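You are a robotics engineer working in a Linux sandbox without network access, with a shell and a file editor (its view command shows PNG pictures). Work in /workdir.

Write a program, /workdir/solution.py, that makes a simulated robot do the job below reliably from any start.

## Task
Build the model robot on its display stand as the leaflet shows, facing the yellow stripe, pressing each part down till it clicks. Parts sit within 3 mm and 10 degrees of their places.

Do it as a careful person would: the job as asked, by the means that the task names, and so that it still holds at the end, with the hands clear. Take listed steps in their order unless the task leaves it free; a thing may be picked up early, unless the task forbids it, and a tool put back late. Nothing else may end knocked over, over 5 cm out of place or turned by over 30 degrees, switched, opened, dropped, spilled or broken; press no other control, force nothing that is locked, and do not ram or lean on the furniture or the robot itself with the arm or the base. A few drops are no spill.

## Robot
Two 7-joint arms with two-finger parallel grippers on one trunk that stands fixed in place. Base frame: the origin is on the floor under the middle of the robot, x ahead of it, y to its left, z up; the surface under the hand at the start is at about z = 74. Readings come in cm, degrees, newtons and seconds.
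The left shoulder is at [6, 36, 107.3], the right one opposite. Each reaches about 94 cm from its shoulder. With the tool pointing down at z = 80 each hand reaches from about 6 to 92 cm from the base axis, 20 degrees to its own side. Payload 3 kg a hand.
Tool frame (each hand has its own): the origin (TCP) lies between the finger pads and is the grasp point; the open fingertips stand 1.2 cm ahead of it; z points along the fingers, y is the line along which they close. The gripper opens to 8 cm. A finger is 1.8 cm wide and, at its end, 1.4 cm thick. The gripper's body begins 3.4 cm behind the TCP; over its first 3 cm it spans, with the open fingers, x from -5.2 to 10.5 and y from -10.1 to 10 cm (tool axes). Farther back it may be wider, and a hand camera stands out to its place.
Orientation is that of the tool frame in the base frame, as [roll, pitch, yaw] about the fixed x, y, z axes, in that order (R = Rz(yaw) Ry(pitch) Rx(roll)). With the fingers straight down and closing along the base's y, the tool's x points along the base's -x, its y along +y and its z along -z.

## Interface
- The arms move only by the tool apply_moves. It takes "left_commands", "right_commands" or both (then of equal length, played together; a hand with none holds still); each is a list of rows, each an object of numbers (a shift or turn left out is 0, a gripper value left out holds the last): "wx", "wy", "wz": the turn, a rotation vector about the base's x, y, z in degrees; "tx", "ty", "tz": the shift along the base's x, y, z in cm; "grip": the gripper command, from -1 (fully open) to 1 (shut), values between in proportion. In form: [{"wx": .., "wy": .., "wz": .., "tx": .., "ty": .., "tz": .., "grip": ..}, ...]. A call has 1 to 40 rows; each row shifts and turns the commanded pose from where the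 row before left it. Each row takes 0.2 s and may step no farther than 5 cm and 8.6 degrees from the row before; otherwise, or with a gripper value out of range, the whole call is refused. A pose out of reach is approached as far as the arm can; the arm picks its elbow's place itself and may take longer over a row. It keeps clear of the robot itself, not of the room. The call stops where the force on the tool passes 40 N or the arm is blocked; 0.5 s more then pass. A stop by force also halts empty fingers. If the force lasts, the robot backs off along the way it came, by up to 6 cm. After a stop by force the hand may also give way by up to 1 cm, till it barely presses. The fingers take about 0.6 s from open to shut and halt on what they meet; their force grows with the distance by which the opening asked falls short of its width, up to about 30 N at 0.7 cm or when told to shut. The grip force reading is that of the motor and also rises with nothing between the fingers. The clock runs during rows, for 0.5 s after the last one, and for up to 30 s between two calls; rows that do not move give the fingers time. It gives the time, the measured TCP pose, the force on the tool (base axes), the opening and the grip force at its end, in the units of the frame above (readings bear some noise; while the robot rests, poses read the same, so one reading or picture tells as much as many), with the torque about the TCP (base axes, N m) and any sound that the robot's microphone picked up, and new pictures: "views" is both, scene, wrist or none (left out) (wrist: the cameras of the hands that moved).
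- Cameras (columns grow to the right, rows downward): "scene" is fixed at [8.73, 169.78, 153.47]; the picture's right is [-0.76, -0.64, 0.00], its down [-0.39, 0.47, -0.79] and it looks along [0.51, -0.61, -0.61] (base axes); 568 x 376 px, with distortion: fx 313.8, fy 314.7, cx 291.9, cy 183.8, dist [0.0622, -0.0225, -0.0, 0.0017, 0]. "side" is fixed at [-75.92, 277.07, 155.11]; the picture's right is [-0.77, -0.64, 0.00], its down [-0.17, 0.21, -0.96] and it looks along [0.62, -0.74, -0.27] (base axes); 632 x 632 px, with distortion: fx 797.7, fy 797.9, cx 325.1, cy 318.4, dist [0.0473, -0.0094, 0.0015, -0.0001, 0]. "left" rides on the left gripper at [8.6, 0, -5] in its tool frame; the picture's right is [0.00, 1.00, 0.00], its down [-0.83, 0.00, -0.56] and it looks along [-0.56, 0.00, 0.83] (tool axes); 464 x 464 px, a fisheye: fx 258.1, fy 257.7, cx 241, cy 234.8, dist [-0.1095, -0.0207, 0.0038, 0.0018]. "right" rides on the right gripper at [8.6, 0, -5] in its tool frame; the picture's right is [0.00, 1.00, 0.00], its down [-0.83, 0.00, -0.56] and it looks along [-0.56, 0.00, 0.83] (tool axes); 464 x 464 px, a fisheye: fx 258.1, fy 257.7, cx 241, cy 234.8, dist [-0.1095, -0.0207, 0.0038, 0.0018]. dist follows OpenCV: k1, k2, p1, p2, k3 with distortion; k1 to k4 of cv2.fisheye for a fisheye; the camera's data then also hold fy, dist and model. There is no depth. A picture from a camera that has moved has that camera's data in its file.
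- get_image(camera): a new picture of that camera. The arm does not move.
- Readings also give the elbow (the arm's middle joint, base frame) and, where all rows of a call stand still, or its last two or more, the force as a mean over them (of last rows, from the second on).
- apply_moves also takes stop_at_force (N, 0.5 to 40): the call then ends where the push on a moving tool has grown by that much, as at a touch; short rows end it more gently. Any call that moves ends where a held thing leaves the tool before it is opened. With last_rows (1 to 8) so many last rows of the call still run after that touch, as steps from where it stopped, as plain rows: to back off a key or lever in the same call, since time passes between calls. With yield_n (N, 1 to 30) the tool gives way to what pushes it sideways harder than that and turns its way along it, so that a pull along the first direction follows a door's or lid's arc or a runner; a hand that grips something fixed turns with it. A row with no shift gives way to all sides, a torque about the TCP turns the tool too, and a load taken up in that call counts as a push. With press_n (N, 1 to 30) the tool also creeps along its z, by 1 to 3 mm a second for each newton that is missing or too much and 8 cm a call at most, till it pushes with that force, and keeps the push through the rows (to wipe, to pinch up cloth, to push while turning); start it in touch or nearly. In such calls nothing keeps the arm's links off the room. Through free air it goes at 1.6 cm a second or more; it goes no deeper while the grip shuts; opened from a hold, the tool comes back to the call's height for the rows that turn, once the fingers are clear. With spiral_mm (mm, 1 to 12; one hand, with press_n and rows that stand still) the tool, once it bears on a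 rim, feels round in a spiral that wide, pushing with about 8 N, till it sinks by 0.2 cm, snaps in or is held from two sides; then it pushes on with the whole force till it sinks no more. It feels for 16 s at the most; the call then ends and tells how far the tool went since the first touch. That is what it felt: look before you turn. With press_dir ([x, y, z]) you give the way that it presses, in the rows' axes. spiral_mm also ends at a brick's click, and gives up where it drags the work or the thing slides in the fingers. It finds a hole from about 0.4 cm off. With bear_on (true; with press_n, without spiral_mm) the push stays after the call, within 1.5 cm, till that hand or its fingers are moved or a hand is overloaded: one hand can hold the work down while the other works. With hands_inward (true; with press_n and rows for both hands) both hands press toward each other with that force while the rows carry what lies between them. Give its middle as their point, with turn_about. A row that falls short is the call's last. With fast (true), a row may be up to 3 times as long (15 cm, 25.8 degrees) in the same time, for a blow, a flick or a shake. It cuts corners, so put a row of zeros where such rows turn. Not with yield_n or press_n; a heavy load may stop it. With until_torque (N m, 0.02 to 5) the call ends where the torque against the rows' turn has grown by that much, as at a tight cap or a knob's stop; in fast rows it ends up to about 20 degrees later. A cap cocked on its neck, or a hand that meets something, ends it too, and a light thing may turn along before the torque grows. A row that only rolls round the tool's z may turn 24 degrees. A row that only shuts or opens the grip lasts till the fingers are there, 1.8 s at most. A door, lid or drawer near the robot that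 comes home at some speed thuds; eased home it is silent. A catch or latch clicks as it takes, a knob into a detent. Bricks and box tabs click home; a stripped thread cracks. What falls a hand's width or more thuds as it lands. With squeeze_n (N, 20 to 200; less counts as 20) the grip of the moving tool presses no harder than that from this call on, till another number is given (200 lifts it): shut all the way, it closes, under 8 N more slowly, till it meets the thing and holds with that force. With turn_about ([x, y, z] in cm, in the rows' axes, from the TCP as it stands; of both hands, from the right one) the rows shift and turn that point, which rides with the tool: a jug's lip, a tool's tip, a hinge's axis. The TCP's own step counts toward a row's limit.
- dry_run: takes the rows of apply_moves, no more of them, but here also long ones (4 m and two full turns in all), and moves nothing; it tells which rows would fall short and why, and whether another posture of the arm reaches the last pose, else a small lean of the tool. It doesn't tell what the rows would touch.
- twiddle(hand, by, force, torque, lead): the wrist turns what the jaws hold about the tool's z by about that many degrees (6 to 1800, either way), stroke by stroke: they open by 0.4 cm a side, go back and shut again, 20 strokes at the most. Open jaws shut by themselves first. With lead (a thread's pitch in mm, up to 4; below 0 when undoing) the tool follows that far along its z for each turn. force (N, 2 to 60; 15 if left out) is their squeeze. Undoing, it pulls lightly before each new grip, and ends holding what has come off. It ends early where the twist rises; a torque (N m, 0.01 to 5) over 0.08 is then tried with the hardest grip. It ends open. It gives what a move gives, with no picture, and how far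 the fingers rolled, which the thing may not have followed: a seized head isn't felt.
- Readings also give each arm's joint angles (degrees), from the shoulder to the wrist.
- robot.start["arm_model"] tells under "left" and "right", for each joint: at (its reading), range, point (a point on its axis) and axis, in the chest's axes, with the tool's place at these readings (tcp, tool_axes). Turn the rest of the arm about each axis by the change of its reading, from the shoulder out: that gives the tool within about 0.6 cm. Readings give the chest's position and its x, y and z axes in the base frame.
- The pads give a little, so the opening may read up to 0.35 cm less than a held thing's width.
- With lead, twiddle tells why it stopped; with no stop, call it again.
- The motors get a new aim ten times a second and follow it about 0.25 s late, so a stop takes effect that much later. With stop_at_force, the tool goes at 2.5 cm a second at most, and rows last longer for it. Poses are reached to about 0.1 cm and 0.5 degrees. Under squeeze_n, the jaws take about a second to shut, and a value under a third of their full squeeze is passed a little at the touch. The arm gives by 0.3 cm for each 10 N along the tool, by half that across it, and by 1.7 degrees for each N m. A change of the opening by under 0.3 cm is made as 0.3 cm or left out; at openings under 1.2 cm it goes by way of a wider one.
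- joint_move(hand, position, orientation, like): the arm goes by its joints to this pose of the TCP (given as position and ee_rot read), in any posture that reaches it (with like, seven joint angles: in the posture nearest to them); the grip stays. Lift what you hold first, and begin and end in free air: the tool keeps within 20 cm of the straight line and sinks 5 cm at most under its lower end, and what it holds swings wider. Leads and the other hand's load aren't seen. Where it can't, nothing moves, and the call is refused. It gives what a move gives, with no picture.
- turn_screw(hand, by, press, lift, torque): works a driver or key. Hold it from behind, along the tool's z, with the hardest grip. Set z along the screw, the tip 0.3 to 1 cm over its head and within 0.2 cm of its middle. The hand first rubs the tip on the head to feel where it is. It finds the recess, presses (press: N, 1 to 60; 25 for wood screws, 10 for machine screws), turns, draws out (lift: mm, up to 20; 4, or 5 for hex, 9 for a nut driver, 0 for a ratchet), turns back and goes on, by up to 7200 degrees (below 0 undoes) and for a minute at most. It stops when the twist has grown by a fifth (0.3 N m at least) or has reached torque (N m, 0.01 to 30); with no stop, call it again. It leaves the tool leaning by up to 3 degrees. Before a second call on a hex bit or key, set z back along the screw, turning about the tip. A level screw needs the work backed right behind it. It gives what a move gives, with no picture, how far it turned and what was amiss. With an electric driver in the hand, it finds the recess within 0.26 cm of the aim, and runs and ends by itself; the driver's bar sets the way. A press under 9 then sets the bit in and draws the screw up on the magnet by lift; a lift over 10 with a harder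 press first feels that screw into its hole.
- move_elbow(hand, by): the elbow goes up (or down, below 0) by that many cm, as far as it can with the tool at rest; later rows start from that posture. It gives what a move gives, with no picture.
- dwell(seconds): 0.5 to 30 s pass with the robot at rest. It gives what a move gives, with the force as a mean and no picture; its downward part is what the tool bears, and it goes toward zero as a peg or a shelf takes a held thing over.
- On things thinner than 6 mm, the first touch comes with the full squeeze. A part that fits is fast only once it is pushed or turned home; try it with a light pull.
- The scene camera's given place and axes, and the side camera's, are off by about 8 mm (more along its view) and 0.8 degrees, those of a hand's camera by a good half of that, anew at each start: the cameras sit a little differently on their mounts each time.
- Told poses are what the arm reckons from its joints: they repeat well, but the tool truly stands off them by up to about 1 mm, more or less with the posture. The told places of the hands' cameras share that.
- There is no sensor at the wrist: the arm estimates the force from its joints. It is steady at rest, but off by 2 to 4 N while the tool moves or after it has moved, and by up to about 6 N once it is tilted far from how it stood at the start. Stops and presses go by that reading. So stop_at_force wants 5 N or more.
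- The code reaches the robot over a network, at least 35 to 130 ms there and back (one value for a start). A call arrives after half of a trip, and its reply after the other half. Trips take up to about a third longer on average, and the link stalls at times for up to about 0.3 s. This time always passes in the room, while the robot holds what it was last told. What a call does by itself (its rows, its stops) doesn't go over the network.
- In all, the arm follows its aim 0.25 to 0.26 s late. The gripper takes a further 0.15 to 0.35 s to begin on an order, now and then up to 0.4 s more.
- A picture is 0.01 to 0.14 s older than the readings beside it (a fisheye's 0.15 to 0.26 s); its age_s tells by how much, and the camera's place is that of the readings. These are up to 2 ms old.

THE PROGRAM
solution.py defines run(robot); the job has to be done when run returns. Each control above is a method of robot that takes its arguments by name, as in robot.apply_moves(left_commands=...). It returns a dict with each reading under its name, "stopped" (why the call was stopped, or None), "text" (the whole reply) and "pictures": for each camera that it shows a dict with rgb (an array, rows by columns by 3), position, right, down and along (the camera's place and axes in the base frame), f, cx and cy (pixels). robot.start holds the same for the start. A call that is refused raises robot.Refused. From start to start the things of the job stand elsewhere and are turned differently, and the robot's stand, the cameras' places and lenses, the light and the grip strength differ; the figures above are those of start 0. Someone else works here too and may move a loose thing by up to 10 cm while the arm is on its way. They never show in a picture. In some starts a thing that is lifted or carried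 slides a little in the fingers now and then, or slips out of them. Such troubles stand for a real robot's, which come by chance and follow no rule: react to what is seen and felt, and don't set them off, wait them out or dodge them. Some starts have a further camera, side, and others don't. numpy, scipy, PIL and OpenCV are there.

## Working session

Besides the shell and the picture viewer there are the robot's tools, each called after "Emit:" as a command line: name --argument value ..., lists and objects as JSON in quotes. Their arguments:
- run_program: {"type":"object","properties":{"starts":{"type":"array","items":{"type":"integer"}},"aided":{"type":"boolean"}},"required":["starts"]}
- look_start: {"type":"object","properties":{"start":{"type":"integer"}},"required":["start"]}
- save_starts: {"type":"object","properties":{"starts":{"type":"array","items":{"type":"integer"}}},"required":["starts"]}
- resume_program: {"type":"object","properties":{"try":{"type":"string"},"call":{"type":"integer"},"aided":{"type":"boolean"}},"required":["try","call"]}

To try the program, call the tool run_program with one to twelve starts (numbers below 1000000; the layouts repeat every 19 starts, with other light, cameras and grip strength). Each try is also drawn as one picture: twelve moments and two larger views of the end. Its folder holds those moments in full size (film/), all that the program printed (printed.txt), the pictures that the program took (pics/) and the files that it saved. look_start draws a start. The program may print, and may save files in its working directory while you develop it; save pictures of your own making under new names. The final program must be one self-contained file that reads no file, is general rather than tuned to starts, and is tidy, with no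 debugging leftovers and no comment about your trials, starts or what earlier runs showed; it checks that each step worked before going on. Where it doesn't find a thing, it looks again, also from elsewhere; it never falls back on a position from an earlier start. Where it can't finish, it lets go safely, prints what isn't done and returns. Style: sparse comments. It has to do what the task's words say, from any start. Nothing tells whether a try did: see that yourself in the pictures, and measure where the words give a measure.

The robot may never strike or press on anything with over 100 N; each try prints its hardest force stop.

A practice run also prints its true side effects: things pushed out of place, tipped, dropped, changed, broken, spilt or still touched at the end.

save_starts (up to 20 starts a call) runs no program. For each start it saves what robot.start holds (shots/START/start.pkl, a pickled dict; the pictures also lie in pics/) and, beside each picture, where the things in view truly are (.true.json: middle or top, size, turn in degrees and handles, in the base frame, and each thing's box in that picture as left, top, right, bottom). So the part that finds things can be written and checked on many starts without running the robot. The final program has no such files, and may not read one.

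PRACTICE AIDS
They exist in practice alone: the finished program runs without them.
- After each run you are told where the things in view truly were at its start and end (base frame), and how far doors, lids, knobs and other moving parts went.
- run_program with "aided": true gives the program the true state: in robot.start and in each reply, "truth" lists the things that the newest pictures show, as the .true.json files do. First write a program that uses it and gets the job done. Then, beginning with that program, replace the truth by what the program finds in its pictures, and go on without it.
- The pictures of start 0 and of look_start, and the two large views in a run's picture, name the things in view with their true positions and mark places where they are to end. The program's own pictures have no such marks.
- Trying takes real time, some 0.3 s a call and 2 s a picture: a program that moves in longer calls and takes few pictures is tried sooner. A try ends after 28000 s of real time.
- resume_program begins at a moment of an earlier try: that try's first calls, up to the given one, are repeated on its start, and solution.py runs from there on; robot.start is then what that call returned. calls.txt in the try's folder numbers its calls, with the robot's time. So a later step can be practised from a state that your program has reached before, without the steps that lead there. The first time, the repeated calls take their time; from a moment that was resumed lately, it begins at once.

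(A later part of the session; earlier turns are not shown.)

```bash
cd /workdir && cat src/i_job.py src/h_push.py src/g_bearings.py
```

```text
from h_push import *


# ---------------------------------------------------------------- building

class Builder:
    def __init__(self, rig):
        self.rig, self.shunned, self.surveys, self.unheard = rig, [], 0, 0
        self.desk, self.parks, views = get_bearings(rig)
        self.sort_out(views, 0)

    def planner(self, name):
        return Planner(self.rig, self.desk, name, self.parks, self.shunned)

    # moving about

    def move(self, hand, goal):
        rig, obstacles = self.rig, self.desk.obstacles()
        hub = self.desk.mat @ shift([-5, SIDE[hand] * 26, 20]) @ DOWN
        for stops in ([], [backed(goal, 6)], [backed(rig.tool(hand), 5)], [hub], [hub, backed(goal, 6)]):
            try:
                for pose in stops + [goal]:
                    rig.travel(hand, pose, obstacles)
                return
            except NoWay:
                pass
        raise NoWay(f'the {hand} hand finds no free way')

    def park(self, hand):
        """Takes an empty hand out of the way, and its arm back to the usual posture."""
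        rig = self.rig
        if apart(rig.tool(hand), self.parks[hand])[0] > 2:
            self.move(hand, self.parks[hand])
            usual, off = rig.posture(hand)
            if off > 15:
                rig.call('joint_move', hand=hand, position=rig.state[hand + '_position'],
                         orientation=rig.state[hand + '_ee_rot'], like=usual.tolist())

    def back_off(self, hand):
        self.rig.line(hand, backed(self.rig.tool(hand), BACK + .5), stop_at_force=15)

    def let_go(self, hand):
        self.rig.load[hand] = None
        self.rig.grip(hand, self.rig.width(hand) + SLACK + .1)
        self.back_off(hand)

    # looking for things

    def sort_out(self, views, margin):
        desk = self.desk
        names = [name for name in SEATS if name not in desk.built]
        desk.search(views, names, desk.mat[:2, 3] - (15, 49 + margin), desk.mat[:2, 3] + (14.6 + margin, 49 + margin),
                    on_stand=margin > 0)

    def survey(self):
        self.surveys += 1
        views = []
        for hand in HANDS:
            self.park(OTHER[hand])
            self.rig.grip(hand, 8)
            views += overlook(self.rig, hand, self.desk.mat[:3, 3], self.desk.obstacles(), self.surveys)
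        self.sort_out(views, 7)

    def look_round(self, target, distance=17):
        """Two pictures of a place from different sides, taken by an empty hand."""
        rig, views = self.rig, []
        hand = min(HANDS, key=lambda hand: (bool(rig.load[hand]), SIDE[hand] * (self.desk.mat[1, 3] / 2 - target[1])))
        if not rig.load[OTHER[hand]]:
            self.park(OTHER[hand])
        if rig.posture(hand)[1] > 40:
            self.park(hand)
        rig.grip(hand, 8)
        for _ in range(2):
            poses, sight, cost = rig.stances(hand, target, distance, (25, 40), self.desk.obstacles())
            for view in views:
                cost += np.maximum(55 - angle(target - view.eye, sight), 0) / 8
            rig.take(hand, poses, cost, self.desk.obstacles())
            views.append(rig.look(hand))
        return views

    def locate(self, name):
        """Finds a loose part and measures its pose from close by. Gives the pictures."""
        desk = self.desk
        for attempt in range(7):
            if attempt == 4:
                desk.misses = []
            if name not in desk.parts:
                self.survey()
            if name in desk.parts:
                target = apply(desk.parts[name], SHAPES[name].middle)
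                views = self.look_round(target, 17 + 2 * (attempt % 3))
                desk.review(views, target, name)
                desk.search(views, [name], target[:2] - 3, target[:2] + 3, .2, 12, True, .38 if attempt else .6)
                if name in desk.parts:
                    return views
                desk.search(views, [name], target[:2] - 12, target[:2] + 12, on_stand=True, lowest=.38)
        raise Lost(f'the {name} is nowhere to be seen')

    def find_stand(self):
        desk = self.desk
        for distance in (30, 36, 42):
            views = self.look_round(desk.stand[:3, 3], distance)
            stand = spot_stand(views, desk.stand[:2, 3] - 12, desk.stand[:2, 3] + 12, model(desk.built))
            if stand is not None:
                stand = placed(turn(Z, heading(stand)), [*stand[:2, 3], MAT_TOP + 1.4])
                desk.stand = fit(views, model(desk.built), stand, slack=ON_MAT)
                return
        raise Lost('the model no longer stands on the mat')

    def follow_stand(self, view, hand):
        """Refits the stand's pose by the model in a picture."""
        desk, shape = self.desk, model(self.desk.built)
        bodies = [(SHAPES[self.rig.load[hand].name], self.rig.part(hand))] if self.rig.load[hand] else []
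        for reaches in ((5, 3, 2, 1.5), (20, 14, 10, 7, 5, 3, 2, 1.5)):
            stand = fit([view], shape, desk.stand, reaches, bodies, ON_MAT)
            if likeness([view], shape, stand, bodies).quality > .45:
                desk.stand = stand
                return
        raise Moved('the stand is not where it was')

    def inspect(self, hand, views):
        """Refits the held part's pose in the hand; it may have slid or turned between the pads."""
        rig, load = self.rig, self.rig.load[hand]
        shape, tool, bodies = SHAPES[load.name], rig.tool(hand), [(model(self.desk.built), self.desk.stand)]
        prior, fits = tool @ load.pose, []
        for degrees, sink in ((0, 0), (0, .5), (14, 0), (-14, 0), (0, 1.1), (30, .3), (-30, .3)):
            T = shift(-sink * Z) @ tool @ turn(Y, degrees) @ load.pose
            T = fit(views, shape, T, (9, 6, 4, 3, 2, 1.5), bodies, (.15, .2, .3, 4, 12, 4), tool)
            quality = likeness(views, shape, T, bodies).quality
            fits.append((quality - .04 * bool(fits) - min(apart(T, prior)[1] / 100, .25), quality, T))
            if fits[0][1] > .7 and alike(load.name, fits[0][2], prior, .25, 4):
                break
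        _, quality, T = max(fits, key=lambda f: f[0])
        if quality < .3:
            raise Unsure(f'the {load.name} does not sit in the {hand} hand as expected')
        if alike(load.name, T, prior, .25, 4):
            T = fit(views, shape, T, (2, 1.5), bodies, (.04, .2, .04, 1, 3, 1), tool, prior)
        rig.load[hand] = load._replace(pose=inv(tool) @ T)

    # handling a part

    def seize(self, hand, name, T, grasp, width):
        """From just behind the grasp, takes hold of the part at T."""
        rig, tool = self.rig, T @ grasp
        rig.line(hand, backed(tool, BACK - .5))
        if rig.line(hand, tool, .5, stop_at_force=10):
            rig.settle(hand, tool)
            pose, opening = inv(rig.tool(hand)) @ T, rig.grip(hand, 0)
            square = squared(name, pose, opening)
            if max(min(width, square.width) - .7, EMPTY) < opening < width + .4:
                rig.load[hand] = Load(name, inv(square.pose), opening)
                return
            rig.grip(hand, width + SLACK)
        self.shunned.append((hand, tool))
        rig.line(hand, backed(tool))
        raise Trouble(f'the {hand} hand did not get hold of the {name}')

    def fetch(self, name):
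        rig, desk, shape = self.rig, self.desk, SHAPES[name]
        views = self.locate(name)
        T, planner = desk.parts[name], self.planner(name)
        pick = planner.from_rest(T)[1] or planner.askew(T)
        desk.misses.append(T)
        if not pick:
            raise Trouble(f'no grasp reaches the {name}')
        hand, grasp = pick.hand, inv(T) @ pick.tool
        self.park(OTHER[hand])
        rig.grip(hand, pick.width + SLACK)
        try:
            self.move(hand, backed(pick.tool))
        except NoWay:
            self.shunned.append((hand, pick.tool))
            raise
        view, bodies = rig.look(hand), desk.bodies(T[:3, 3], name)
        T = fit(views + [view], shape, T, (3, 2, 1.5), bodies, (.3, .3, .1, 3, 3, 5))
        if likeness([view], shape, T, bodies).quality < .3:
            raise Trouble(f'the {name} is no longer where it was')
        self.seize(hand, name, T, grasp, pick.width)
        del desk.parts[name]
        desk.misses = []
        rig.line(hand, raised(rig.tool(hand), 3), 1., stop_at_force=15)
        self.inspect(hand, [rig.look(hand)])

    def lay(self, hand, plan):
        rig, name = self.rig, self.rig.load[hand].name
        lying = plan.tool @ rig.load[hand].pose
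        self.move(hand, raised(plan.tool, 3))
        self.inspect(hand, [rig.look(hand)])
        tool = rig.tool(hand)
        lowest = min(apply(rig.part(hand), SHAPES[name].corners)[:, 2].min() - .03,
                     bottom(gripper(tool, rig.width(hand), SLACK)) - .15)
        rig.line(hand, raised(tool, MAT_TOP - lowest), .4, stop_at_force=8)
        self.let_go(hand)
        self.desk.parts[name] = lying

    def put_down(self, hand):
        """Sets a part down by touch where there is room, however it sits in the hand."""
        rig, name = self.rig, self.rig.load[hand].name
        planner, tool = self.planner(name), rig.tool(hand)
        level = placed(tool if angle(tool[:3, 2], -Z) < 48 else DOWN, 2.5 * Z)
        tools = np.array([shift(spot) @ turn(Z, yaw) @ level for spot in planner.free_spots(hand) for yaw in range(0, 360, 30)])
        cost = planner.strain(hand, tools, np.full(len(tools), rig.width(hand)), 3) + norm(tools[:, :3, 3] - tool[:3, 3]) / 20
        rig.take(hand, raised(tools, 2 * SHAPES[name].radius - 1), cost, self.desk.obstacles())
        tool = rig.tool(hand)
        rig.line(hand, raised(tool, MAT_TOP + .2 - bottom(gripper(tool, rig.width(hand), SLACK))), .25, stop_at_force=6)
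        self.desk.guess(name, rig.part(hand))
        self.let_go(hand)

    def hand_over(self, giver, plan):
        rig, taker, name = self.rig, OTHER[giver], self.rig.load[giver].name
        grasp, width = plan.next_grasp.pose, plan.next_grasp.width
        planned = rig.load[giver].pose
        self.move(giver, plan.tool)
        self.inspect(giver, [rig.look(giver)])
        if not alike(name, planned, rig.load[giver].pose, .3, 6):
            return
        rig.grip(taker, width + SLACK)
        self.move(taker, backed(rig.part(giver) @ grasp))
        self.inspect(giver, [rig.look(giver), rig.look(taker)])
        if not alike(name, planned, rig.load[giver].pose, .4, 8):
            return
        self.seize(taker, name, rig.part(giver), grasp, width)
        self.let_go(giver)
        self.inspect(taker, [rig.look(taker), rig.look(giver)])

    # fitting a part

    def seat(self, hand, plan):
        rig, desk, name = self.rig, self.desk, self.rig.load[hand].name
        planned = rig.load[hand].pose
        turned = inv(desk.seat(name)) @ plan.tool @ planned

        def above(height, aside=0):
            return desk.seat(name) @ shift(aside + height * Z) @ turned @ inv(rig.load[hand].pose)

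        def clearance(height, aside, cap):
            tools = above(height, aside).reshape(-1, 4, 4)
            return gaps(joined(boxes(SHAPES[name].bounds, tools @ planned), gripper(tools, rig.width(hand))), desk.things(), cap)

        hover = next((height for height in np.arange(4.5, 12, 1.5) if clearance(height, 0, 2.)[0] > 1.5), 4.5)
        heights = np.linspace(PEG + .9, hover, 8)[:, None]
        wide = max(lattice((0, -.4, .4), (0, -.4, .4), [0]), key=lambda by: clearance(heights, by, .6).min() - .2 * norm(by))
        self.move(hand, above(hover, wide))
        brace = self.ready_brace(hand, name, plan.tool)
        for height, aside in ((PEG + .9, wide), (PEG + .4, 0)):
            view = rig.look(hand)
            self.inspect(hand, [view])
            self.follow_stand(view, hand)
            gap = self.height(hand)
            if not alike(name, planned, rig.load[hand].pose, .4, 8):
                rig.line(hand, raised(rig.tool(hand), max(hover - gap, .5)))
                return
            if apart(rig.tool(hand), above(gap, aside))[0] > .15:
                rig.line(hand, above(gap, aside))
            if not rig.line(hand, above(height, aside), .5, stop_at_force=10):
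                raise Trouble(f'the {name} meets something on its way down')
        idle = rig.force(hand)
        heard = rig.heard
        self.find_peg(hand, above, idle)
        try:
            if rig.heard == heard:
                self.press_home(hand, idle, brace)
        finally:
            if rig.heard != heard or rig.load[hand] and self.height(hand) < ENTERED:
                desk.built += (name,)
                self.let_go(hand)
        if name not in desk.built:
            raise Trouble(f'the {name} does not go down on its peg')

    def height(self, hand):
        """How far the held part is over its seat."""
        return self.rig.part(hand)[2, 3] - self.desk.seat(self.rig.load[hand].name)[2, 3]

    def find_peg(self, hand, above, idle):
        """Feels about over the peg with light touches till the held part sinks onto it."""
        rig, (name, pose, _) = self.rig, self.rig.load[hand]
        firm = 50 / max(lever(name), 4.5)
        for aside in PROBES:
            rig.settle(hand, above(PEG + .3, aside), pose[:3, 3], .045)
            push = Push(rig, hand, {hand: idle})
            push.bear(TOUCH, PEG + .6, .35 * firm)
            if .34 < self.height(hand) < PEG:
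                push.bear(.8 * firm, PEG + .6, .35 * firm)
            height = self.height(hand)
            if -.25 < height < ENTERED and rig.heard == push.heard:
                return
            push.ease()
            if 'snap' in rig.heard[len(push.heard):]:
                return
            if height < 0 or rig.heard != push.heard:
                break
        raise Trouble(f'the {name} does not find its peg')

    def at_brace(self, brace, gap=.5):
        return raised(self.desk.stand @ brace.pose, -gap * brace.sense)

    def ready_brace(self, hand, name, tool):
        """Where a push from this pose needs a brace, brings the other hand's shut fingers before one."""
        if name not in BRACES:
            return None
        rig, helper, planner = self.rig, OTHER[hand], self.planner(name)
        cost = planner.bracing(hand, tool[None], np.array([rig.width(hand)]))[0]
        rig.grip(helper, 0)
        for i in np.argsort(cost)[:min(np.isfinite(cost).sum(), 5)]:
            brace = planner.braces[helper].pick(i)
            try:
                self.move(helper, backed(self.at_brace(brace)))
            except NoWay:
                self.shunned.append((helper, self.at_brace(brace)))
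                continue
            rig.look(helper)
            return brace
        if lever(name) > UNBRACED:
            raise NoWay(f'the {helper} hand cannot brace the model for the {name}')
        return None

    def press_home(self, hand, idle, brace):
        """From a light touch, pushes harder till something clicks."""
        rig, helper, idle = self.rig, OTHER[hand], {hand: idle}
        if brace:
            rig.line(helper, backed(self.at_brace(brace), BACK - .5))
            if not rig.line(helper, self.at_brace(brace), .4, stop_at_force=7):
                self.shunned.append((helper, self.at_brace(brace)))
                raise Trouble(f'the {helper} hand meets something on its way to the brace')
            rig.line(helper, self.at_brace(brace, .2))
            idle[helper] = rig.force(helper)
        push = Push(rig, hand, idle)
        try:
            push.bear(FULL, .8, brace=brace)
        finally:
            push.ease()
        if brace:
            rig.line(helper, self.at_brace(brace))
            self.back_off(helper)

    def poke(self, name):
        """Presses with shut fingers on the model's top over a part's socket."""
        rig, desk = self.rig, self.desk
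        high = np.r_[SEATS[name][:2], 30]
        spots = shift(high - (model(desk.built).cast(high, -Z[None])[0] - 1.8) * Z) @ turn(Z, np.arange(0, 360, 15)) @ DOWN
        planner = self.planner(name)
        cost = [planner.pressing(hand, desk.stand @ spots, np.zeros(len(spots)), 4.5) for hand in HANDS]
        if np.min(cost) == np.inf:
            return
        side, i = np.unravel_index(np.argmin(cost), np.shape(cost))
        hand = HANDS[side]
        self.park(OTHER[hand])
        rig.grip(hand, 0)
        self.move(hand, backed(desk.stand @ spots[i]))
        brace = self.ready_brace(hand, name, desk.stand @ spots[i])
        self.follow_stand(rig.look(hand), hand)
        rig.line(hand, backed(desk.stand @ spots[i], BACK - .5))
        rig.line(hand, desk.stand @ spots[i], .3, stop_at_force=7)
        idle = np.minimum(rig.force(hand), 4)
        Push(rig, hand, {hand: idle}).bear(TOUCH, 1.5, 2.5)
        self.press_home(hand, idle, brace)
        self.back_off(hand)

    def loose(self):
        return self.rig.clicks() + self.unheard < len(self.desk.built)

    def sits(self, name):
        """Whether the part that was put on last is seen on its seat."""
        desk, shape, rest = self.desk, SHAPES[name], model(self.desk.built[:-1])
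        views = self.look_round(apply(desk.seat(name), shape.middle), 19)
        desk.stand = fit(views, rest, desk.stand, (10, 7, 5, 3, 2), [(shape, desk.seat(name))], ON_MAT)
        T = fit(views, shape, raised(desk.seat(name), .15), (5, 3, 2, 1.5), [(rest, desk.stand)], (.1, .1, .2, 3, 3, 3))
        return likeness(views, shape, T, [(rest, desk.stand)]).quality > .35

    def secure(self, name):
        """If the clicks heard do not add up, looks for the part and presses on the joints that may be loose."""
        desk = self.desk
        if self.loose() and not self.sits(name):
            desk.built = desk.built[:-1]
            desk.guess(name, desk.seat(name))
            raise Trouble(f'the {name} has come off again')
        for joint in 2 * ('waist', name) + ('green arm', 'red arm'):
            if joint in desk.built and self.loose():
                self.poke(joint)
        self.unheard = len(desk.built) - self.rig.clicks()

    # the whole job

    def advance(self, name):
        """Takes the next step that brings a part toward its seat."""
        hand = next((hand for hand in HANDS if self.rig.load[hand]), None)
        if hand is None:
            return self.fetch(name)
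        self.park(OTHER[hand])
        plan = self.planner(name).from_hand(hand)
        if not plan.step:
            return self.put_down(hand)
        try:
            {'seat': self.seat, 'pass': self.hand_over, 'lay': self.lay}[plan.step](hand, plan)
        except Trouble:
            if self.rig.load[hand]:
                self.shunned.append((hand, plan.tool))
            raise

    def recover(self, name, trouble):
        """Gets the hands clear after a step that failed, and finds out what has changed."""
        rig, desk = self.rig, self.desk
        if rig.dropped is not None and name not in desk.built and not any(rig.load.values()):
            desk.guess(name, rig.dropped)
        rig.dropped = None
        for hand in sorted(HANDS, key=lambda hand: bool(rig.load[hand])):
            body = Boxes(*(a[None] for a in rig.standing(hand)))
            if gaps(body, joined(desk.things(), rig.standing(OTHER[hand])))[0] < 1.5 or isinstance(trouble, Moved):
                if rig.load[hand]:
                    rig.line(hand, raised(rig.tool(hand), 3.5), stop_at_force=15)
                else:
                    self.back_off(hand)
        if isinstance(trouble, Moved):
            self.find_stand()
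        for hand in HANDS:
            if isinstance(trouble, Unsure) and rig.load[hand]:
                self.park(OTHER[hand])
                self.put_down(hand)

    def add(self, name):
        """Gets one part from where it lies to its seat, and makes sure that it holds."""
        self.shunned, trouble = [], None
        for _ in range(30):
            try:
                if trouble:
                    self.recover(name, trouble)
                trouble = None
                if name not in self.desk.built:
                    self.advance(name)
                if name in self.desk.built:
                    return self.secure(name)
            except Lost:
                raise
            except (Trouble, ValueError) as error:
                trouble = error
        raise Lost(f'the {name} could not be fitted ({trouble})')

    def withdraw(self):
        """Sets down whatever is still held and takes both hands clear."""
        for hand in 2 * sorted(HANDS, key=lambda hand: bool(self.rig.load[hand])):
            try:
                if self.rig.load[hand]:
                    self.put_down(hand)
                self.park(hand)
            except Trouble as trouble:
                print(f'While withdrawing: {trouble}.')


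def run(robot):
    rig, builder = Rig(robot), None
    for _ in range(3):
        try:
            builder = builder or Builder(rig)
        except Trouble as trouble:
            print(f'Looking again: {trouble}.')
    if builder is None:
        print('Nothing is built: the stand and the mat could not be made out.')
        return
    try:
        for name in SEATS:
            builder.add(name)
    except Lost as trouble:
        print(f'Cannot go on: {trouble}.')
    builder.withdraw()
    missing = [name for name in SEATS if name not in builder.desk.built]
    print('Not fitted: ' + ', '.join(missing) + '.' if missing else 'All parts are on the model.')
    if builder.unheard > 0:
        print(f'Pressed hard but not heard to click: {builder.unheard} of the joints.')
from g_bearings import *


# ---------------------------------------------------------------- pushing

PEG, ENTERED = .7, .585  # a peg's height, and the height under which a part has got onto it
TOUCH, FULL = 4.5, 32  # the newtons of a touch and of a full push
PROBES = [np.zeros(3)] + [apply(turn(Z, degrees), radius * X) for radius, first in ((.11, 0), (.19, 30), (.22, 0))
                          for degrees in range(first, 360, 60)]


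class Push:
    """A push with one hand that grows in small steps and is taken off again the same way.

    idle holds the force readings of the unloaded hands.
    """

    def __init__(self, rig, hand, idle):
        self.rig, self.hand, self.idle = rig, hand, idle
        self.top, self.heard = rig.tool(hand)[2, 3], rig.heard
        self.sent = {who: np.zeros(3) for who in idle}

    def give(self, hand):
        """How far a hand yields to one upright newton."""
        return .015 * (1 + self.rig.tool(hand)[2, 2] ** 2)

    def bear(self, newtons, depth, rung=4., brace=None):
        """Steps down till the force or the depth is reached or something is heard.

        The other hand keeps up at its brace: it either props the model just off the mat, so that
        it takes the whole load, or holds it down with its share of the force.
        """
        rig, hand, helper = self.rig, self.hand, OTHER[self.hand]
        for _ in range(36):
            force = {who: rig.force(who) - idle for who, idle in self.idle.items()}
            lift = rig.tool(hand)[2, 3] - self.top
            if force[hand][2] > newtons or lift < -depth or rig.heard != self.heard or norm(self.sent.get(helper, X)) > 2:
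                return
            shifts = {who: .01 * (f - np.clip(f, -2.5, 2.5)) * (1, 1, 0) for who, f in force.items()}
            more = rung
            if brace:
                behind = .1 - lift if brace.sense > 0 else self.give(helper) * (brace.share * force[hand][2] - force[helper][2])
                more *= behind < .07
                shifts[helper][2] = brace.sense * (np.clip(behind, -.1, .12) + more * brace.share * self.give(helper))
            shifts[hand][2] = -more * self.give(hand)
            self.sent = {who: self.sent[who] + by for who, by in shifts.items()}
            rig.nudge(shifts)
            if rig.state['stopped']:
                return

    def ease(self):
        self.rig.nudge({who: -by for who, by in self.sent.items()}, 3)
from f_plan import *


# ---------------------------------------------------------------- getting one's bearings

ON_MAT = (.5, .5, .005, .02, .02, 5)


def first_sight(rig):
    """A rough pose of the stand, from high over the desk."""
    anything = boxes([(35, 150, -100, 100, 0, 92)])
    for place, hand in itertools.product((None, (52, 17), (64, 17), (44, 22)), HANDS):
        if place:
            rig.travel(hand, shift([place[0], SIDE[hand] * place[1], 104]) @ DOWN, anything)
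        stand = spot_stand([rig.look(hand)], (40, -35), (95, 35))
        if stand is not None:
            return stand
    raise Trouble('the stand is not in view')


def circle_stand(rig, hand, stand, obstacles):
    """Views the stand from several sides and calibrates the hand's camera roughly by them."""
    views, stands, used = [], [], []
    for _ in range(8):
        poses, _, cost = rig.stances(hand, stand[:3, 3], 19, (15, 30, 45), obstacles)
        for T in used[-3:]:
            cost += np.maximum(70 - np.degrees(norm(untwist(inv(T) @ poses)[:, 3:])), 0) / 12
            cost += np.maximum(25 - angle(T[:3, 2], poses[:, :3, 2]), 0) / 20
        rig.take(hand, poses, cost, obstacles)
        used.append(rig.tool(hand))
        view = rig.look(hand)
        seen = spot_stand([view], stand[:2, 3] - 12, stand[:2, 3] + 12)
        if seen is not None:
            if apart(seen, stand)[0] > 3.5:
                views, stands = [], []
            views, stands, stand = views + [view], stands + [seen], seen
        if len(views) == 4:
            return views, *calibrate_by_stand(views, stands)
    raise Trouble(f'the {hand} camera does not make out the stand')


def overlook(rig, hand, middle, obstacles, visit=0):
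    """Pictures of one half of the desk; each visit takes them from other places."""
    views = []
    for y in np.array([8, 22, 36]) + 7 * (visit % 2):
        eye = middle + ((-10, SIDE[hand] * y, 27), (-4, SIDE[hand] * y, 23), (-14, SIDE[hand] * y, 22))[visit % 3]
        yaw, pitch = lattice((0, 25, 50), (0, 12, 24)).T
        poses = shift(eye) @ turn(Z, -SIDE[hand] * yaw) @ turn(Y, -pitch) @ DOWN @ shift(-rig.mount[hand][:3, 3])
        poses[:, 2, 3] += np.maximum(2.5 - gaps(gripper(poses, 8), obstacles), 0) * 2
        try:
            rig.take(hand, poses, pitch / 12 + yaw / 50 + 10 * (rig.chain[hand].inverse(poses)[1] < 12), obstacles)
        except NoWay:
            continue
        views.append(rig.look(hand))
    return views


def get_bearings(rig):
    """Calibrates both cameras on the stand and the mat's grid. Gives the desk, the hands' resting poses and the views."""
    stand = first_sight(rig)
    middle = stand[:3, 3] - (3.5, 0, 1.4)
    parks = {hand: shift(middle + (-10, SIDE[hand] * 41, 28)) @ DOWN for hand in HANDS}
    rough = joined(boxes(ROOM + [(-15, 26, -56, 56, 0, 6)], shift(middle)),
                   boxes([(0, 6, -56, 56, 0, 34)], shift(middle + (13.8, 0, -.8)) @ turn(Y, LEAFLET_LEAN)))
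    rig.travel('right', parks['right'], rough)
    views, fixes = {}, {}
    for hand in HANDS:
        views[hand], fixes[hand], stand = circle_stand(rig, hand, stand, rough)
        views[hand] += overlook(rig, hand, middle, rough)
        rig.travel(hand, parks[hand], rough)
        for view in views[hand]:
            view.pose = view.told @ fixes[hand]
    every = views['left'] + views['right']
    mat, mats = find_mat(every, stand), {}
    for hand in HANDS:
        rig.fix[hand], mats[hand] = calibrate_by_grid(views[hand], fixes[hand], mat)
    rig.mat = mat = placed(turn(Z, heading(mats['right'])), [*np.mean([*mats.values()], 0)[:2, 3], MAT_TOP])
    for hand in HANDS:
        rig.base[hand] = rig.offset[hand] = mat @ inv(mats[hand])
        for view in views[hand]:
            view.pose = rig.base[hand] @ view.told @ rig.fix[hand]
            pin(view, mat)
    stand = placed(turn(Z, heading(stand)), [*stand[:2, 3], MAT_TOP + 1.4])
    return Desk(every, mat, fit(views['right'][:4], SHAPES['stand'], stand, slack=ON_MAT)), parks, every
```

```bash
cd /workdir && cat src/d_arm.py src/e_desk.py
```

```text
from c_vision import *


# ---------------------------------------------------------------- arms

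class Chain:
    """Kinematics of one arm, for many poses at once."""

    def __init__(self, model, chest):
        self.axes = unit(np.array(model['axis'], float))
        self.points = np.array(model['point']) + chest
        self.at = np.radians(model['at'])
        self.low, self.high = np.radians(model['range']).T
        self.tool = frame(np.array(model['tool_axes']).T, np.array(model['tcp']) + chest)
        self.cross = [np.cross(np.eye(3), a) for a in self.axes]

    def forward(self, q):
        R, p = np.tile(np.eye(3), (len(q), 1, 1)), np.zeros((len(q), 3))
        axes, points = [], []
        for j, K in enumerate(self.cross):
            axes.append(R @ self.axes[j])
            points.append(R @ self.points[j] + p)
            a = (q[:, j] - self.at[j])[:, None, None]
            R = R @ (np.eye(3) + np.sin(a) * K + (1 - np.cos(a)) * K @ K)
            p = points[-1] - R @ self.points[j]
        return frame(R, p) @ self.tool, np.stack(axes, 1), np.stack(points, 1)

    def inverse(self, goals):
        """Elbow-up joint angles (degrees), and the degrees left to the nearest limit."""
        q = np.tile(np.radians([0., 25, 0, 105, 0, 50, 0]), (len(goals), 1))
        out = goals[:, :3, 3] - 20 * goals[:, :3, 2] - self.points[0]
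        q[:, 0] = np.arctan2(out[:, 1], out[:, 0]) * self.axes[0, 2]
        for step in range(24):
            T, axes, points = self.forward(q)
            for joint, column in ((4, 2), (5, 2), (6, 0)) if step < 4 else ():
                now, wanted = (np.cross(axes[:, joint], pose[:, :3, column]) for pose in (T, goals))
                q[:, joint] += np.arctan2((np.cross(now, wanted) * axes[:, joint]).sum(1), (now * wanted).sum(1) + .02)
                T, axes, points = self.forward(q)
            spin = Rotation.from_matrix(goals[:, :3, :3] @ T[:, :3, :3].transpose(0, 2, 1)).as_rotvec()
            error = np.hstack([goals[:, :3, 3] - T[:, :3, 3], 25 * spin])
            J = np.concatenate([np.cross(axes, T[:, None, :3, 3] - points), 25 * axes], 2)
            drift = np.zeros_like(q)
            if step < 18:
                drift[:, 2] = -.4 * q[:, 2]
                drift[:, 5] = np.maximum(.25 - q[:, 5], 0)
            wanted = error - (drift[:, None] @ J)[:, 0]
            damped = J.transpose(0, 2, 1) @ J + (20 if step < 8 else 1) * np.eye(6)
            dq = drift + (J @ np.linalg.solve(damped, wanted[..., None]))[..., 0]
            q += dq / np.maximum(1, np.abs(dq).max(1, keepdims=True) / .5)
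            q[:, :6] = np.clip(q[:, :6], self.low[:6], self.high[:6])
        middle = (self.low[6] + self.high[6]) / 2
        q[:, 6] = (q[:, 6] - middle + np.pi) % (2 * np.pi) - np.pi + middle
        room = np.degrees(np.minimum(q - self.low, self.high - q))
        room[:, 3] = np.minimum(room[:, 3], np.degrees(q[:, 3]) - 32)
        return np.degrees(q), np.where(norm(error) < .3, room.min(1), -1.)


# ---------------------------------------------------------------- collisions

Boxes = namedtuple('Boxes', 'pose half')


def boxes(bounds, T=np.eye(4)):
    """Boxes from rows of x0, x1, y0, y1, z0, z1 in the frame or frames T."""
    bounds = np.asarray(bounds, float)
    low, high = bounds[..., 0::2], bounds[..., 1::2]
    pose = T[..., None, :, :] @ shift((low + high) / 2)
    return Boxes(pose, np.broadcast_to((high - low) / 2, pose.shape[:-2] + (3,)))


def joined(*sets):
    return Boxes(np.concatenate([s.pose for s in sets], -3), np.concatenate([s.half for s in sets], -2))


def hull(S):
    """Middles and half sizes of upright boxes round the boxes S."""
    return np.float32(S.pose[..., :3, 3]), np.float32(np.abs(S.pose[..., :3, :3]) @ S.half[..., None])[..., 0]


def bottom(S):
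    return np.subtract(*hull(S))[..., 2].min(-1)


def gaps(A, B, cap=3.):
    """For each row of the boxes A, the least gap to the boxes B (one set, or one for each row)."""
    (a, ra), (b, rb) = hull(A), hull(B)
    near = True
    for k in range(3):
        near = near & (np.abs(a[:, :, None, k] - b[..., None, :, k]) < ra[:, :, None, k] + rb[..., None, :, k] + cap)
    least = np.full(len(a), cap)
    pairs = np.argwhere(near)
    for first in range(0, len(pairs), 20000):
        n, i, j = pairs[first:first + 20000].T
        j = (n, j) if b.ndim == 3 else j
        T = inv(A.pose[n, i]) @ B.pose[j]
        own, other = np.broadcast_to(np.eye(3), (len(n), 3, 3)), T[:, :3, :3].transpose(0, 2, 1)
        edges = unit(np.cross(own[:, :, None], other[:, None]).reshape(-1, 9, 3) + 1e-7)
        axes = np.concatenate([own, other, edges], 1)
        gap = (np.abs(axes @ T[:, :3, 3:]) - np.abs(axes) @ A.half[n, i][..., None]
               - np.abs(axes @ T[:, :3, :3]) @ B.half[j][..., None])
        np.minimum.at(least, n, gap.max((1, 2)))
    return least


FINGER = np.array([(-.9, .9, 0, 1.45, -.6, 1.2), (-1, 1, 0, 2, -1.4, -.6), (-1.05, 1.05, 0, 2.55, -3.4, -1.4)])
PALM = np.array([(-3.2, 3.2, -6, 6, -11.5, -3.4), (-2.6, 2.6, -10.2, 10.2, -10.5, -3.4),
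                 (-5.3, -3, -1.7, 1.7, -8.4, -4.8), (7.4, 11.1, -1.7, 1.7, -8.6, -4.6),
                 (3, 8.5, -1.2, 1.2, -10, -6.5), (-4.5, 4.5, -4.5, 4.5, -26, -11.5), (-3.5, 3.5, -9, 9, -15.5, -11.5)])
FINGER_SHAPE, PALM_SHAPE = (Shape([block(DARK, *bounds) for bounds in part], 20) for part in (FINGER, PALM))


def screens(T, width):
    """A gripper as shapes that hide things from a camera."""
    return [(PALM_SHAPE, T)] + [(FINGER_SHAPE, T @ turn(Z, side) @ shift(width / 2 * Y)) for side in (0, 180)]


def gripper(T, width, slack=0.):
    """The boxes of a gripper whose fingers sweep from width to width + slack."""
    half = np.broadcast_to(width, T.shape[:-2])[..., None, None] / 2
    one = FINGER + half * [0, 0, 1, 1, 0, 0] + np.array([0, 0, 0, slack / 2, 0, 0])
    two = one[..., [0, 1, 3, 2, 4, 5]] * [1, 1, -1, -1, 1, 1]
    return joined(boxes(np.concatenate([one, two], -2), T), boxes(PALM, T))


def links(chain, q):
    """The boxes of wrist and forearm."""
    _, axes, points = chain.forward(np.radians(q))
    parts, sense = [], np.sign(((points[:, 3] - points[:, 5]) * axes[:, 4]).sum(1))[:, None]
    for along, bounds in ((unit(points[:, 6] - points[:, 5]), [(-5.5, 13.5, -5.5, 5.5, -5.5, 5.5)]),
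                          (axes[:, 4] * sense, [(-5.5, 40, -6, 6, -6.5, 6.5), (-4.8, 26, -4.8, 4.8, -12.5, 12.5)])):
        R = np.stack([along, np.cross(axes[:, 5], along), axes[:, 5]], 2)
        parts.append(boxes(bounds, frame(R, points[:, 5])))
    return joined(*parts)


# ---------------------------------------------------------------- motion

DOWN = frame(np.diag([-1., 1, -1]))
STILL = [{}, {}]
EMPTY = .15  # what shut jaws read at most with nothing between them


def route(A, B, vias=(), extra=0., step=2.5):
    """Poses from A to B through vias (x, y, z, share of the turn done); the tool rolls by extra degrees more."""
    tilt = swing(A[:3, 2], B[:3, 2])
    roll = heading(inv(tilt @ A) @ B) + extra
    tilt = untwist(tilt)[3:]
    knots, samples = np.array([(*A[:3, 3], 0), *vias, (*B[:3, 3], 1)]), []
    for a, b in zip(knots, knots[1:]):
        if norm(b - a) > 1e-6 or not vias:
            count = max(norm(b[:3] - a[:3]) / step, (b[3] - a[3]) * (np.degrees(norm(tilt)) + abs(roll)) / 8)
            samples += [*np.linspace(a, b, int(count) + 2)[1:], b]
    samples = np.array(samples or knots)
    share = samples[:, 3]
    poses = frame(Rotation.from_rotvec(share[:, None] * tilt).as_matrix()) @ A @ turn(Z, share * roll)
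    return placed(poses, samples[:, :3])


def detours(a, b, side, back):
    """Sets of vias from a to b, the shortest first."""
    found = {}
    for height, aside, share in itertools.product((0, 83, 88, 93, 99, 104), lattice((0, -back), (0, 14)), (.5, 0, 1)):
        up, over = np.maximum(a, (-999, -999, height)), np.maximum(b, (-999, -999, height))
        middle = (up + over) / 2 + (aside[0], aside[1] * side, 0)
        vias = ((*up, 0), (*middle, share), (*over, 1))
        found[vias] = norm(np.diff([a, up, middle, over, b], axis=0)).sum() + 8 * abs(share - .5)
    return [()] + sorted(found, key=found.get)


def rows(start, poses):
    before = np.concatenate([start[None], poses[:-1]])
    spin = Rotation.from_matrix(poses[:, :3, :3] @ before[:, :3, :3].transpose(0, 2, 1)).as_rotvec(degrees=True)
    steps = np.hstack([poses[:, :3, 3] - before[:, :3, 3], spin])
    return [dict(zip(('tx', 'ty', 'tz', 'wx', 'wy', 'wz'), map(float, step))) for step in steps]


Load = namedtuple('Load', 'name pose width')


class Rig:
    """The two hands with their cameras.

    fix corrects a camera's place on its mount. base takes a hand's told poses to true ones;
    offset does so as the last picture of the mat's grid showed it.
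    """

    def __init__(self, robot):
        self.robot, self.state, self.heard = robot, robot.start, ''
        chest = np.array(self.state['chest position'])
        self.chain = {hand: Chain(self.state['arm_model'][hand], chest) for hand in HANDS}
        self.mount = {hand: inv(self.told(hand)) @ camera_pose(self.state['pictures'][hand]) for hand in HANDS}
        self.fix, self.base, self.offset = ({hand: np.eye(4) for hand in HANDS} for _ in range(3))
        self.load, self.mat, self.dropped = dict.fromkeys(HANDS), None, None

    def call(self, control, **arguments):
        try:
            self.state = {**self.state, **getattr(self.robot, control)(**arguments)}
        except self.robot.Refused as refusal:
            raise Trouble(f'{control} was refused: {refusal}')
        self.heard += ' '.join(line for line in self.state['text'].splitlines() if line.startswith('heard'))
        for hand, load in self.load.items():
            if load and self.width(hand) < max(load.width / 2 - .3, EMPTY):
                self.dropped, self.load[hand] = self.part(hand), None
                raise Trouble(f'the {load.name} slipped out of the {hand} hand')

    def clicks(self):
        """How many joints were heard to click home, less those heard to come apart."""
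        return self.heard.count('snap') - self.heard.count('pop')

    def told(self, hand):
        R = Rotation.from_euler('xyz', self.state[hand + '_ee_rot'], degrees=True).as_matrix()
        return frame(R, self.state[hand + '_position'])

    def tool(self, hand):
        return self.offset[hand] @ self.told(hand)

    def width(self, hand):
        return self.state[hand + '_gripper_width']

    def force(self, hand):
        return np.array(self.state[hand + '_force'])

    def joints(self, hand):
        return np.array(self.state[hand + '_joint angles'])

    def posture(self, hand):
        """The joint angles that the collision checks assume for the hand's pose, and how far the arm is off them."""
        q = self.chain[hand].inverse(self.told(hand)[None])[0][0]
        return q, np.abs(q - self.joints(hand)).max()

    def look(self, hand):
        self.call('get_image', camera=hand)
        picture, back = self.state['pictures'][hand], inv(self.mount[hand] @ self.fix[hand])
        other = back @ inv(self.tool(hand)) @ self.tool(OTHER[hand])
        view = View(picture, screens(back, self.width(hand)) + screens(other, self.width(OTHER[hand])))
        view.pose = self.base[hand] @ view.told @ self.fix[hand]
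        if self.mat is not None:
            pin(view, self.mat)
            self.offset[hand] = view.pose @ inv(view.told @ self.fix[hand])
        return view

    def part(self, hand):
        return self.tool(hand) @ self.load[hand].pose

    def send(self, hand, steps, **options):
        for first in range(0, len(steps), 40):
            self.call('apply_moves', **{hand + '_commands': steps[first:first + 40]}, **options)
            if self.state['stopped']:
                break

    def grip(self, hand, width):
        self.send(hand, [{'grip': float(1 - min(width, 8) / 4)}])
        return self.width(hand)

    def line(self, hand, goal, step=2., **options):
        """Moves straight to the goal; tells whether the tool got there."""
        start = self.tool(hand)
        self.send(hand, rows(start, route(start, goal, step=step)) + STILL, **options)
        distance, degrees = apart(self.tool(hand), goal)
        return distance < .4 and degrees < 2

    def nudge(self, shifts, count=1):
        """Shifts the aims of one or both hands together, in so many rows."""
        self.call('apply_moves', **{hand + '_commands': [dict(zip(('tx', 'ty', 'tz'), map(float, by / count)))] * count
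                                    for hand, by in shifts.items()})

    def settle(self, hand, goal, point=np.zeros(3), within=.07):
        """Takes out what is left of a move, as judged at a point of the tool."""
        for _ in range(3):
            distance, degrees = apart(self.tool(hand), goal, point)
            if distance < within and degrees < .6:
                break
            start = self.tool(hand)
            self.send(hand, rows(start, (start @ twist(.7 * untwist(inv(start) @ goal)))[None]) + STILL)

    def body(self, hand, poses, q):
        parts = [gripper(poses, self.width(hand)), links(self.chain[hand], q)]
        if self.load[hand]:
            parts.append(boxes(SHAPES[self.load[hand].name].bounds, poses @ self.load[hand].pose))
        return joined(*parts)

    def standing(self, hand):
        return Boxes(*(a[0] for a in self.body(hand, self.tool(hand)[None], self.joints(hand)[None])))

    def rolls(self, hand, start, goal):
        """The extra rolls with which the last joint stays within its range."""
        chain, found = self.chain[hand], []
        for extra in (0, -360, 360):
            poses = np.concatenate([start[None], route(start, goal, extra=extra, step=8)])
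            last = np.unwrap(np.r_[self.joints(hand)[6], chain.inverse(poses)[0][:, 6]], period=360)[-1]
            if chain.low[6] < np.radians(last) < chain.high[6]:
                found.append(extra)
        return found

    def find_way(self, hand, goal, obstacles):
        start, chain = self.tool(hand), self.chain[hand]
        obstacles, refusals = joined(obstacles, self.standing(OTHER[hand])), 0
        ways = detours(start[:3, 3], goal[:3, 3], SIDE[hand], 4 if self.load[hand] else 12)
        for extra, vias in itertools.product(self.rolls(hand, start, goal), ways):
            poses = np.concatenate([start[None], route(start, goal, vias, extra)])
            q, room = chain.inverse(poses)
            if room[2:].min(initial=room[-1]) < 0:
                continue
            gap = gaps(self.body(hand, poses, q), obstacles, 2.)
            gone = np.r_[0, np.cumsum(norm(np.diff(poses[:, :3, 3], axis=0)))]
            if (gap < np.minimum(np.minimum(gap[0] + gone / 5, gap[-1] + (gone[-1] - gone) / 5), 1.8) - .1).any():
                continue
            sparse = poses[np.unique(np.linspace(1, len(poses) - 1, 40).astype(int))]
            try:
                if 'short' not in self.robot.dry_run(**{hand + '_commands': rows(start, sparse)})['text']:
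                    return poses
            except self.robot.Refused:
                continue
            refusals += 1
            if refusals == 5:
                break
        return None

    def travel(self, hand, goal, obstacles):
        poses = self.find_way(hand, goal, obstacles)
        if poses is None:
            raise NoWay(f'the {hand} hand finds no free way')
        self.send(hand, rows(poses[0], poses[1:]) + STILL)
        distance, degrees = apart(self.tool(hand), goal)
        if self.state['stopped'] or distance > 1 or degrees > 4:
            raise Trouble(f'the {hand} hand did not arrive')

    def stances(self, hand, target, distance, slants, obstacles):
        """Free tool poses from which the hand's camera has the target well in view, with their costs."""
        yaw, pitch, around, slant = lattice(np.arange(-180, 180, 20), (-15, 0, 15, 30), np.arange(0, 360, 30),
                                            slants).T
        sight = (turn(Z, around) @ turn(Y, -slant))[:, :3, :3] @ -Z
        poses = turn(Z, yaw) @ turn(Y, -pitch) @ DOWN
        poses[:, :3, 3] = target - distance * sight - poses[:, :3, :3] @ self.mount[hand][:3, 3]
        aside = angle((poses @ self.mount[hand])[:, :3, :3] @ (0, -.2, 1), sight)
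        keep = aside < 24
        poses, sight, cost = poses[keep], sight[keep], (aside[keep] / 20) ** 2 + np.abs(pitch[keep]) / 30
        q, room = self.chain[hand].inverse(poses)
        free = gaps(self.body(hand, poses, q), joined(obstacles, self.standing(OTHER[hand]))) > 2
        across = unit(np.cross(sight, Z))
        rays = boxes([(-.5, .5, -.5, .5, -distance, -min(distance - 1, 9))],
                     frame(np.stack([across, np.cross(sight, across), sight], 2), target))
        cost += 4 * (gaps(rays, obstacles, .1) < 0) + np.maximum(30 - room, 0) / 15
        cost += np.abs(q - self.joints(hand)).sum(1) / 150
        keep = free & (room > 10)
        return poses[keep], sight[keep], cost[keep]

    def take(self, hand, poses, cost, obstacles):
        """Goes to the cheapest of the poses that it finds a way to."""
        for i in np.argsort(cost)[:6]:
            try:
                return self.travel(hand, poses[i], obstacles)
            except NoWay:
                pass
        raise NoWay(f'the {hand} hand finds no place to look from')
from d_arm import *


# ---------------------------------------------------------------- the work place

# In the mat's frame: the mat, the desk, and margins round them where other things stand.
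ROOM = [(-12, 12, -44, 44, -.8, 0), (-15, 60, -90, 90, -10, -.8), (26, 60, -90, 90, 0, 12), (-15, 60, 56, 90, 0, 12),
        (-15, 60, -90, -56, 0, 12), (-15, 60, 62, 90, 0, 50), (-15, 60, -90, -62, 0, 50), (-15, 26, -56, -51, 0, 3)]
LEAFLET_LEAN = 36


@lru_cache(None)
def model(built):
    """The stand with the parts built so far."""
    return Shape(SOLIDS['stand'] + [solid._replace(corners=solid.corners + SEATS[name])
                                    for name in built for solid in SOLIDS[name]])


def blobs(views, mat, xs, ys, z, colours):
    """The patches of some colours on the desk, each as its places in the mat's frame."""
    places = lattice(xs, ys, [z])
    found = (desk_map(views, apply(mat, places), colours) > .55).reshape(len(xs), -1)
    labels, count = ndimage.label(ndimage.binary_opening(found))
    return [places[labels.ravel() == k + 1] for k in range(count)]


def find_leaflet(views, mat):
    sheets = blobs(views, mat, np.arange(12, 20, .2), np.arange(-56, 56, .2), -.8, [WHITE, GREY])
    sheet = max(sheets, key=lambda places: np.ptp(places[:, 1]), default=None)
    if sheet is None or np.ptp(sheet[:, 1]) < 40:
        foot, right, left = 14, -56, 56
    else:
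        foot = np.median([sheet[sheet[:, 1] == y, 0].min() for y in np.unique(sheet[:, 1])]) - .3
        right, left = sheet[:, 1].min() - 2, sheet[:, 1].max() + 2
    return boxes([(0, 6, right, left, 0, 34)], mat @ shift([foot, 0, -.8]) @ turn(Y, LEAFLET_LEAN))


def find_posts(views, mat):
    found = []
    for places in blobs(views, mat, np.arange(-11, 11, .2), np.arange(-43, 43, .2), .2, [WOOD]):
        middle = np.median(places, 0)
        wooden = desk_map(views, apply(mat, middle + np.arange(12)[:, None] * .4 * Z), [WOOD])
        if len(places) > 12:
            found.append(np.repeat(middle * (1, 1, 0), 2) + (-1, 1, -1, 1, 0, .7 + .4 * np.r_[wooden > .8 * wooden[0], False].argmin()))
    return boxes(np.reshape(found, (-1, 6)), mat)


def find_clutter(views, mat):
    """Tall boxes over the bulky things that stand just beyond the mat's ends."""
    xs, ys, found = np.arange(-12, 18, .5), np.arange(45, 64, .5), []
    for side in (1, -1):
        covered = desk_map(views, apply(mat, lattice(xs, side * ys, [-.8])), [WOOD, BLUE]) < .4
        bulky = ndimage.binary_opening(covered.reshape(len(xs), -1), np.ones((9, 9)))
        found += [(x - 1, x + 2.5, *sorted((side * (ys[row.argmax()] - 1), side * 62)), 0, 12)
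                  for x, row in zip(xs[::4], bulky.reshape(-1, 4, len(ys)).any(1)) if row[:24].any()]
    return boxes(np.reshape(found, (-1, 6)), mat)


class Desk:
    """What is known of the mat, the stand, the loose parts and what else is in the way."""

    def __init__(self, views, mat, stand):
        self.mat, self.stand = mat, stand
        self.parts, self.built, self.misses = {}, (), []
        self.fixtures = joined(boxes(ROOM, mat), *(find(views, mat) for find in (find_leaflet, find_posts, find_clutter)))

    def seat(self, name):
        return self.stand @ shift(SEATS[name])

    def ground(self, points, ramp=2.5):
        beyond = (np.abs(apply(inv(self.mat), points)[:, :2]) - (12, 44)).max(1)
        x, y = np.abs(apply(inv(self.stand), points)[:, :2]).T
        on_stand = (x < 6.8) & (y < 5.8) & (x + y < 10.2)
        return MAT_TOP + 1.4 * on_stand - MAT_THICKNESS * np.clip((beyond + .3) / ramp, 0, 1)

    def bodies(self, near, but=None):
        """The things that may hide what is at a point."""
        return [(model(self.built), self.stand)] + [(SHAPES[name], T) for name, T in self.parts.items()
                                                    if name != but and norm(T[:3, 3] - near) < 13]

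    def things(self, but=None):
        return joined(boxes(model(self.built).bounds, self.stand),
                      *(boxes(SHAPES[name].bounds, T) for name, T in self.parts.items() if name != but))

    def obstacles(self, but=None):
        return joined(self.fixtures, self.things(but))

    def overlaps(self, name, T, others):
        core = SHAPES[name].bounds + np.tile((.3, -.3), 3)
        return gaps(boxes(core[(np.diff(core)[:, ::2] > 0).all(1)], T[None]), others, .1)[0] < 0

    def mimicry(self, name, T, view):
        """The share of a part's solids that have the same colour behind them on the model."""
        shape, built, back = SHAPES[name], model(self.built), inv(self.stand)
        eye = apply(back, view.eye)
        depth, which, _ = built.cast(eye, apply(back @ T, shape.bounds.reshape(-1, 3, 2).mean(2)) - eye)
        return np.mean(np.isfinite(depth) & (built.colours[which] == shape.colours))

    def weigh(self, name, T, views):
        """A part's likeness, lowered where it would sink in, float or lean, may be the model, or was reached for in vain."""
        like = likeness(views, SHAPES[name], T, [(model(self.built), self.stand)])
        corners = apply(T, SHAPES[name].corners)
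        lowest = (corners[:, 2] - self.ground(corners, .3)).min()
        doubt = .4 * max(-.2 - lowest, 0) + .15 * np.clip(lowest - .25, 0, 1) + .03 * (T[2, 2] < .8)
        doubt += .08 * (self.ground(corners) > MAT_TOP).all() + .5 * np.mean([self.mimicry(name, T, view) for view in views]) ** 2
        ups = [(rest @ symmetries(name))[:, 2, :3] for rest in rests(name, 0)]
        doubt += .1 * (angle(np.vstack(ups), T[2, :3]).min() > 25)
        doubt += .12 * sum(apart(T, missed, SHAPES[name].middle)[0] < 2.5 for missed in self.misses)
        return like._replace(quality=like.quality - doubt)

    def guess(self, name, T):
        """Takes a part to lie on the mat below a pose."""
        self.parts[name] = shift([*apply(T, SHAPES[name].middle)[:2], MAT_TOP]) @ rests(name, 4)[0]

    def review(self, views, near, but):
        """Looks anew for the parts near a point that the pictures do not show at their places."""
        for name, T in list(self.parts.items()):
            middle, bodies = apply(T, SHAPES[name].middle), self.bodies(T[:3, 3], name)
            seeing = [view for view in views if view.clear(middle[None], bodies)[0] and angle(view.eye - middle, Z) < 55]
            if name != but and norm(middle - near) < 16 and seeing and likeness(seeing, SHAPES[name], T, bodies).quality < .2:
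                self.search(views, [name], middle[:2] - 12, middle[:2] + 12)

    def search(self, views, names, low, high, cell=CELL, count=6, on_stand=False, lowest=.45):
        """Finds loose parts, the clearest first; what is found is ruled out for the others."""
        for name in names:
            self.parts.pop(name, None)
        hiding = [(model(self.built), self.stand)]
        sweep, found = Sweep(views, low, high, self.ground, hiding, cell), []
        if not on_stand:
            sweep.cover(boxes([(-7, 7, -6, 6, -3, 3)], self.stand), 0)
        for least, number, leaning in ((.75, count, False), (.62, 2 * count, False), (lowest, 3 * count, True)):
            taken = self.things()
            sweep.cover(taken, 1.1)
            for name in set(names) - set(self.parts):
                for T in sweep.guesses(name, number) + (sweep.guesses(name, 2 * count, True) if leaning else []):
                    seeing, T = settled(views, SHAPES[name], T, hiding)
                    if seeing:
                        found.append((self.weigh(name, T, seeing), name, T))
            assigned = set(self.parts)
            for like, name, T in sorted(found, key=lambda f: -f[0].score):
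                if name not in assigned and like.quality > lowest and not self.overlaps(name, T, taken):
                    assigned.add(name)
                    taken = joined(taken, boxes(SHAPES[name].bounds, T))
                    if like.quality > least:
                        self.parts[name] = T
            if set(names) <= set(self.parts):
                break
```

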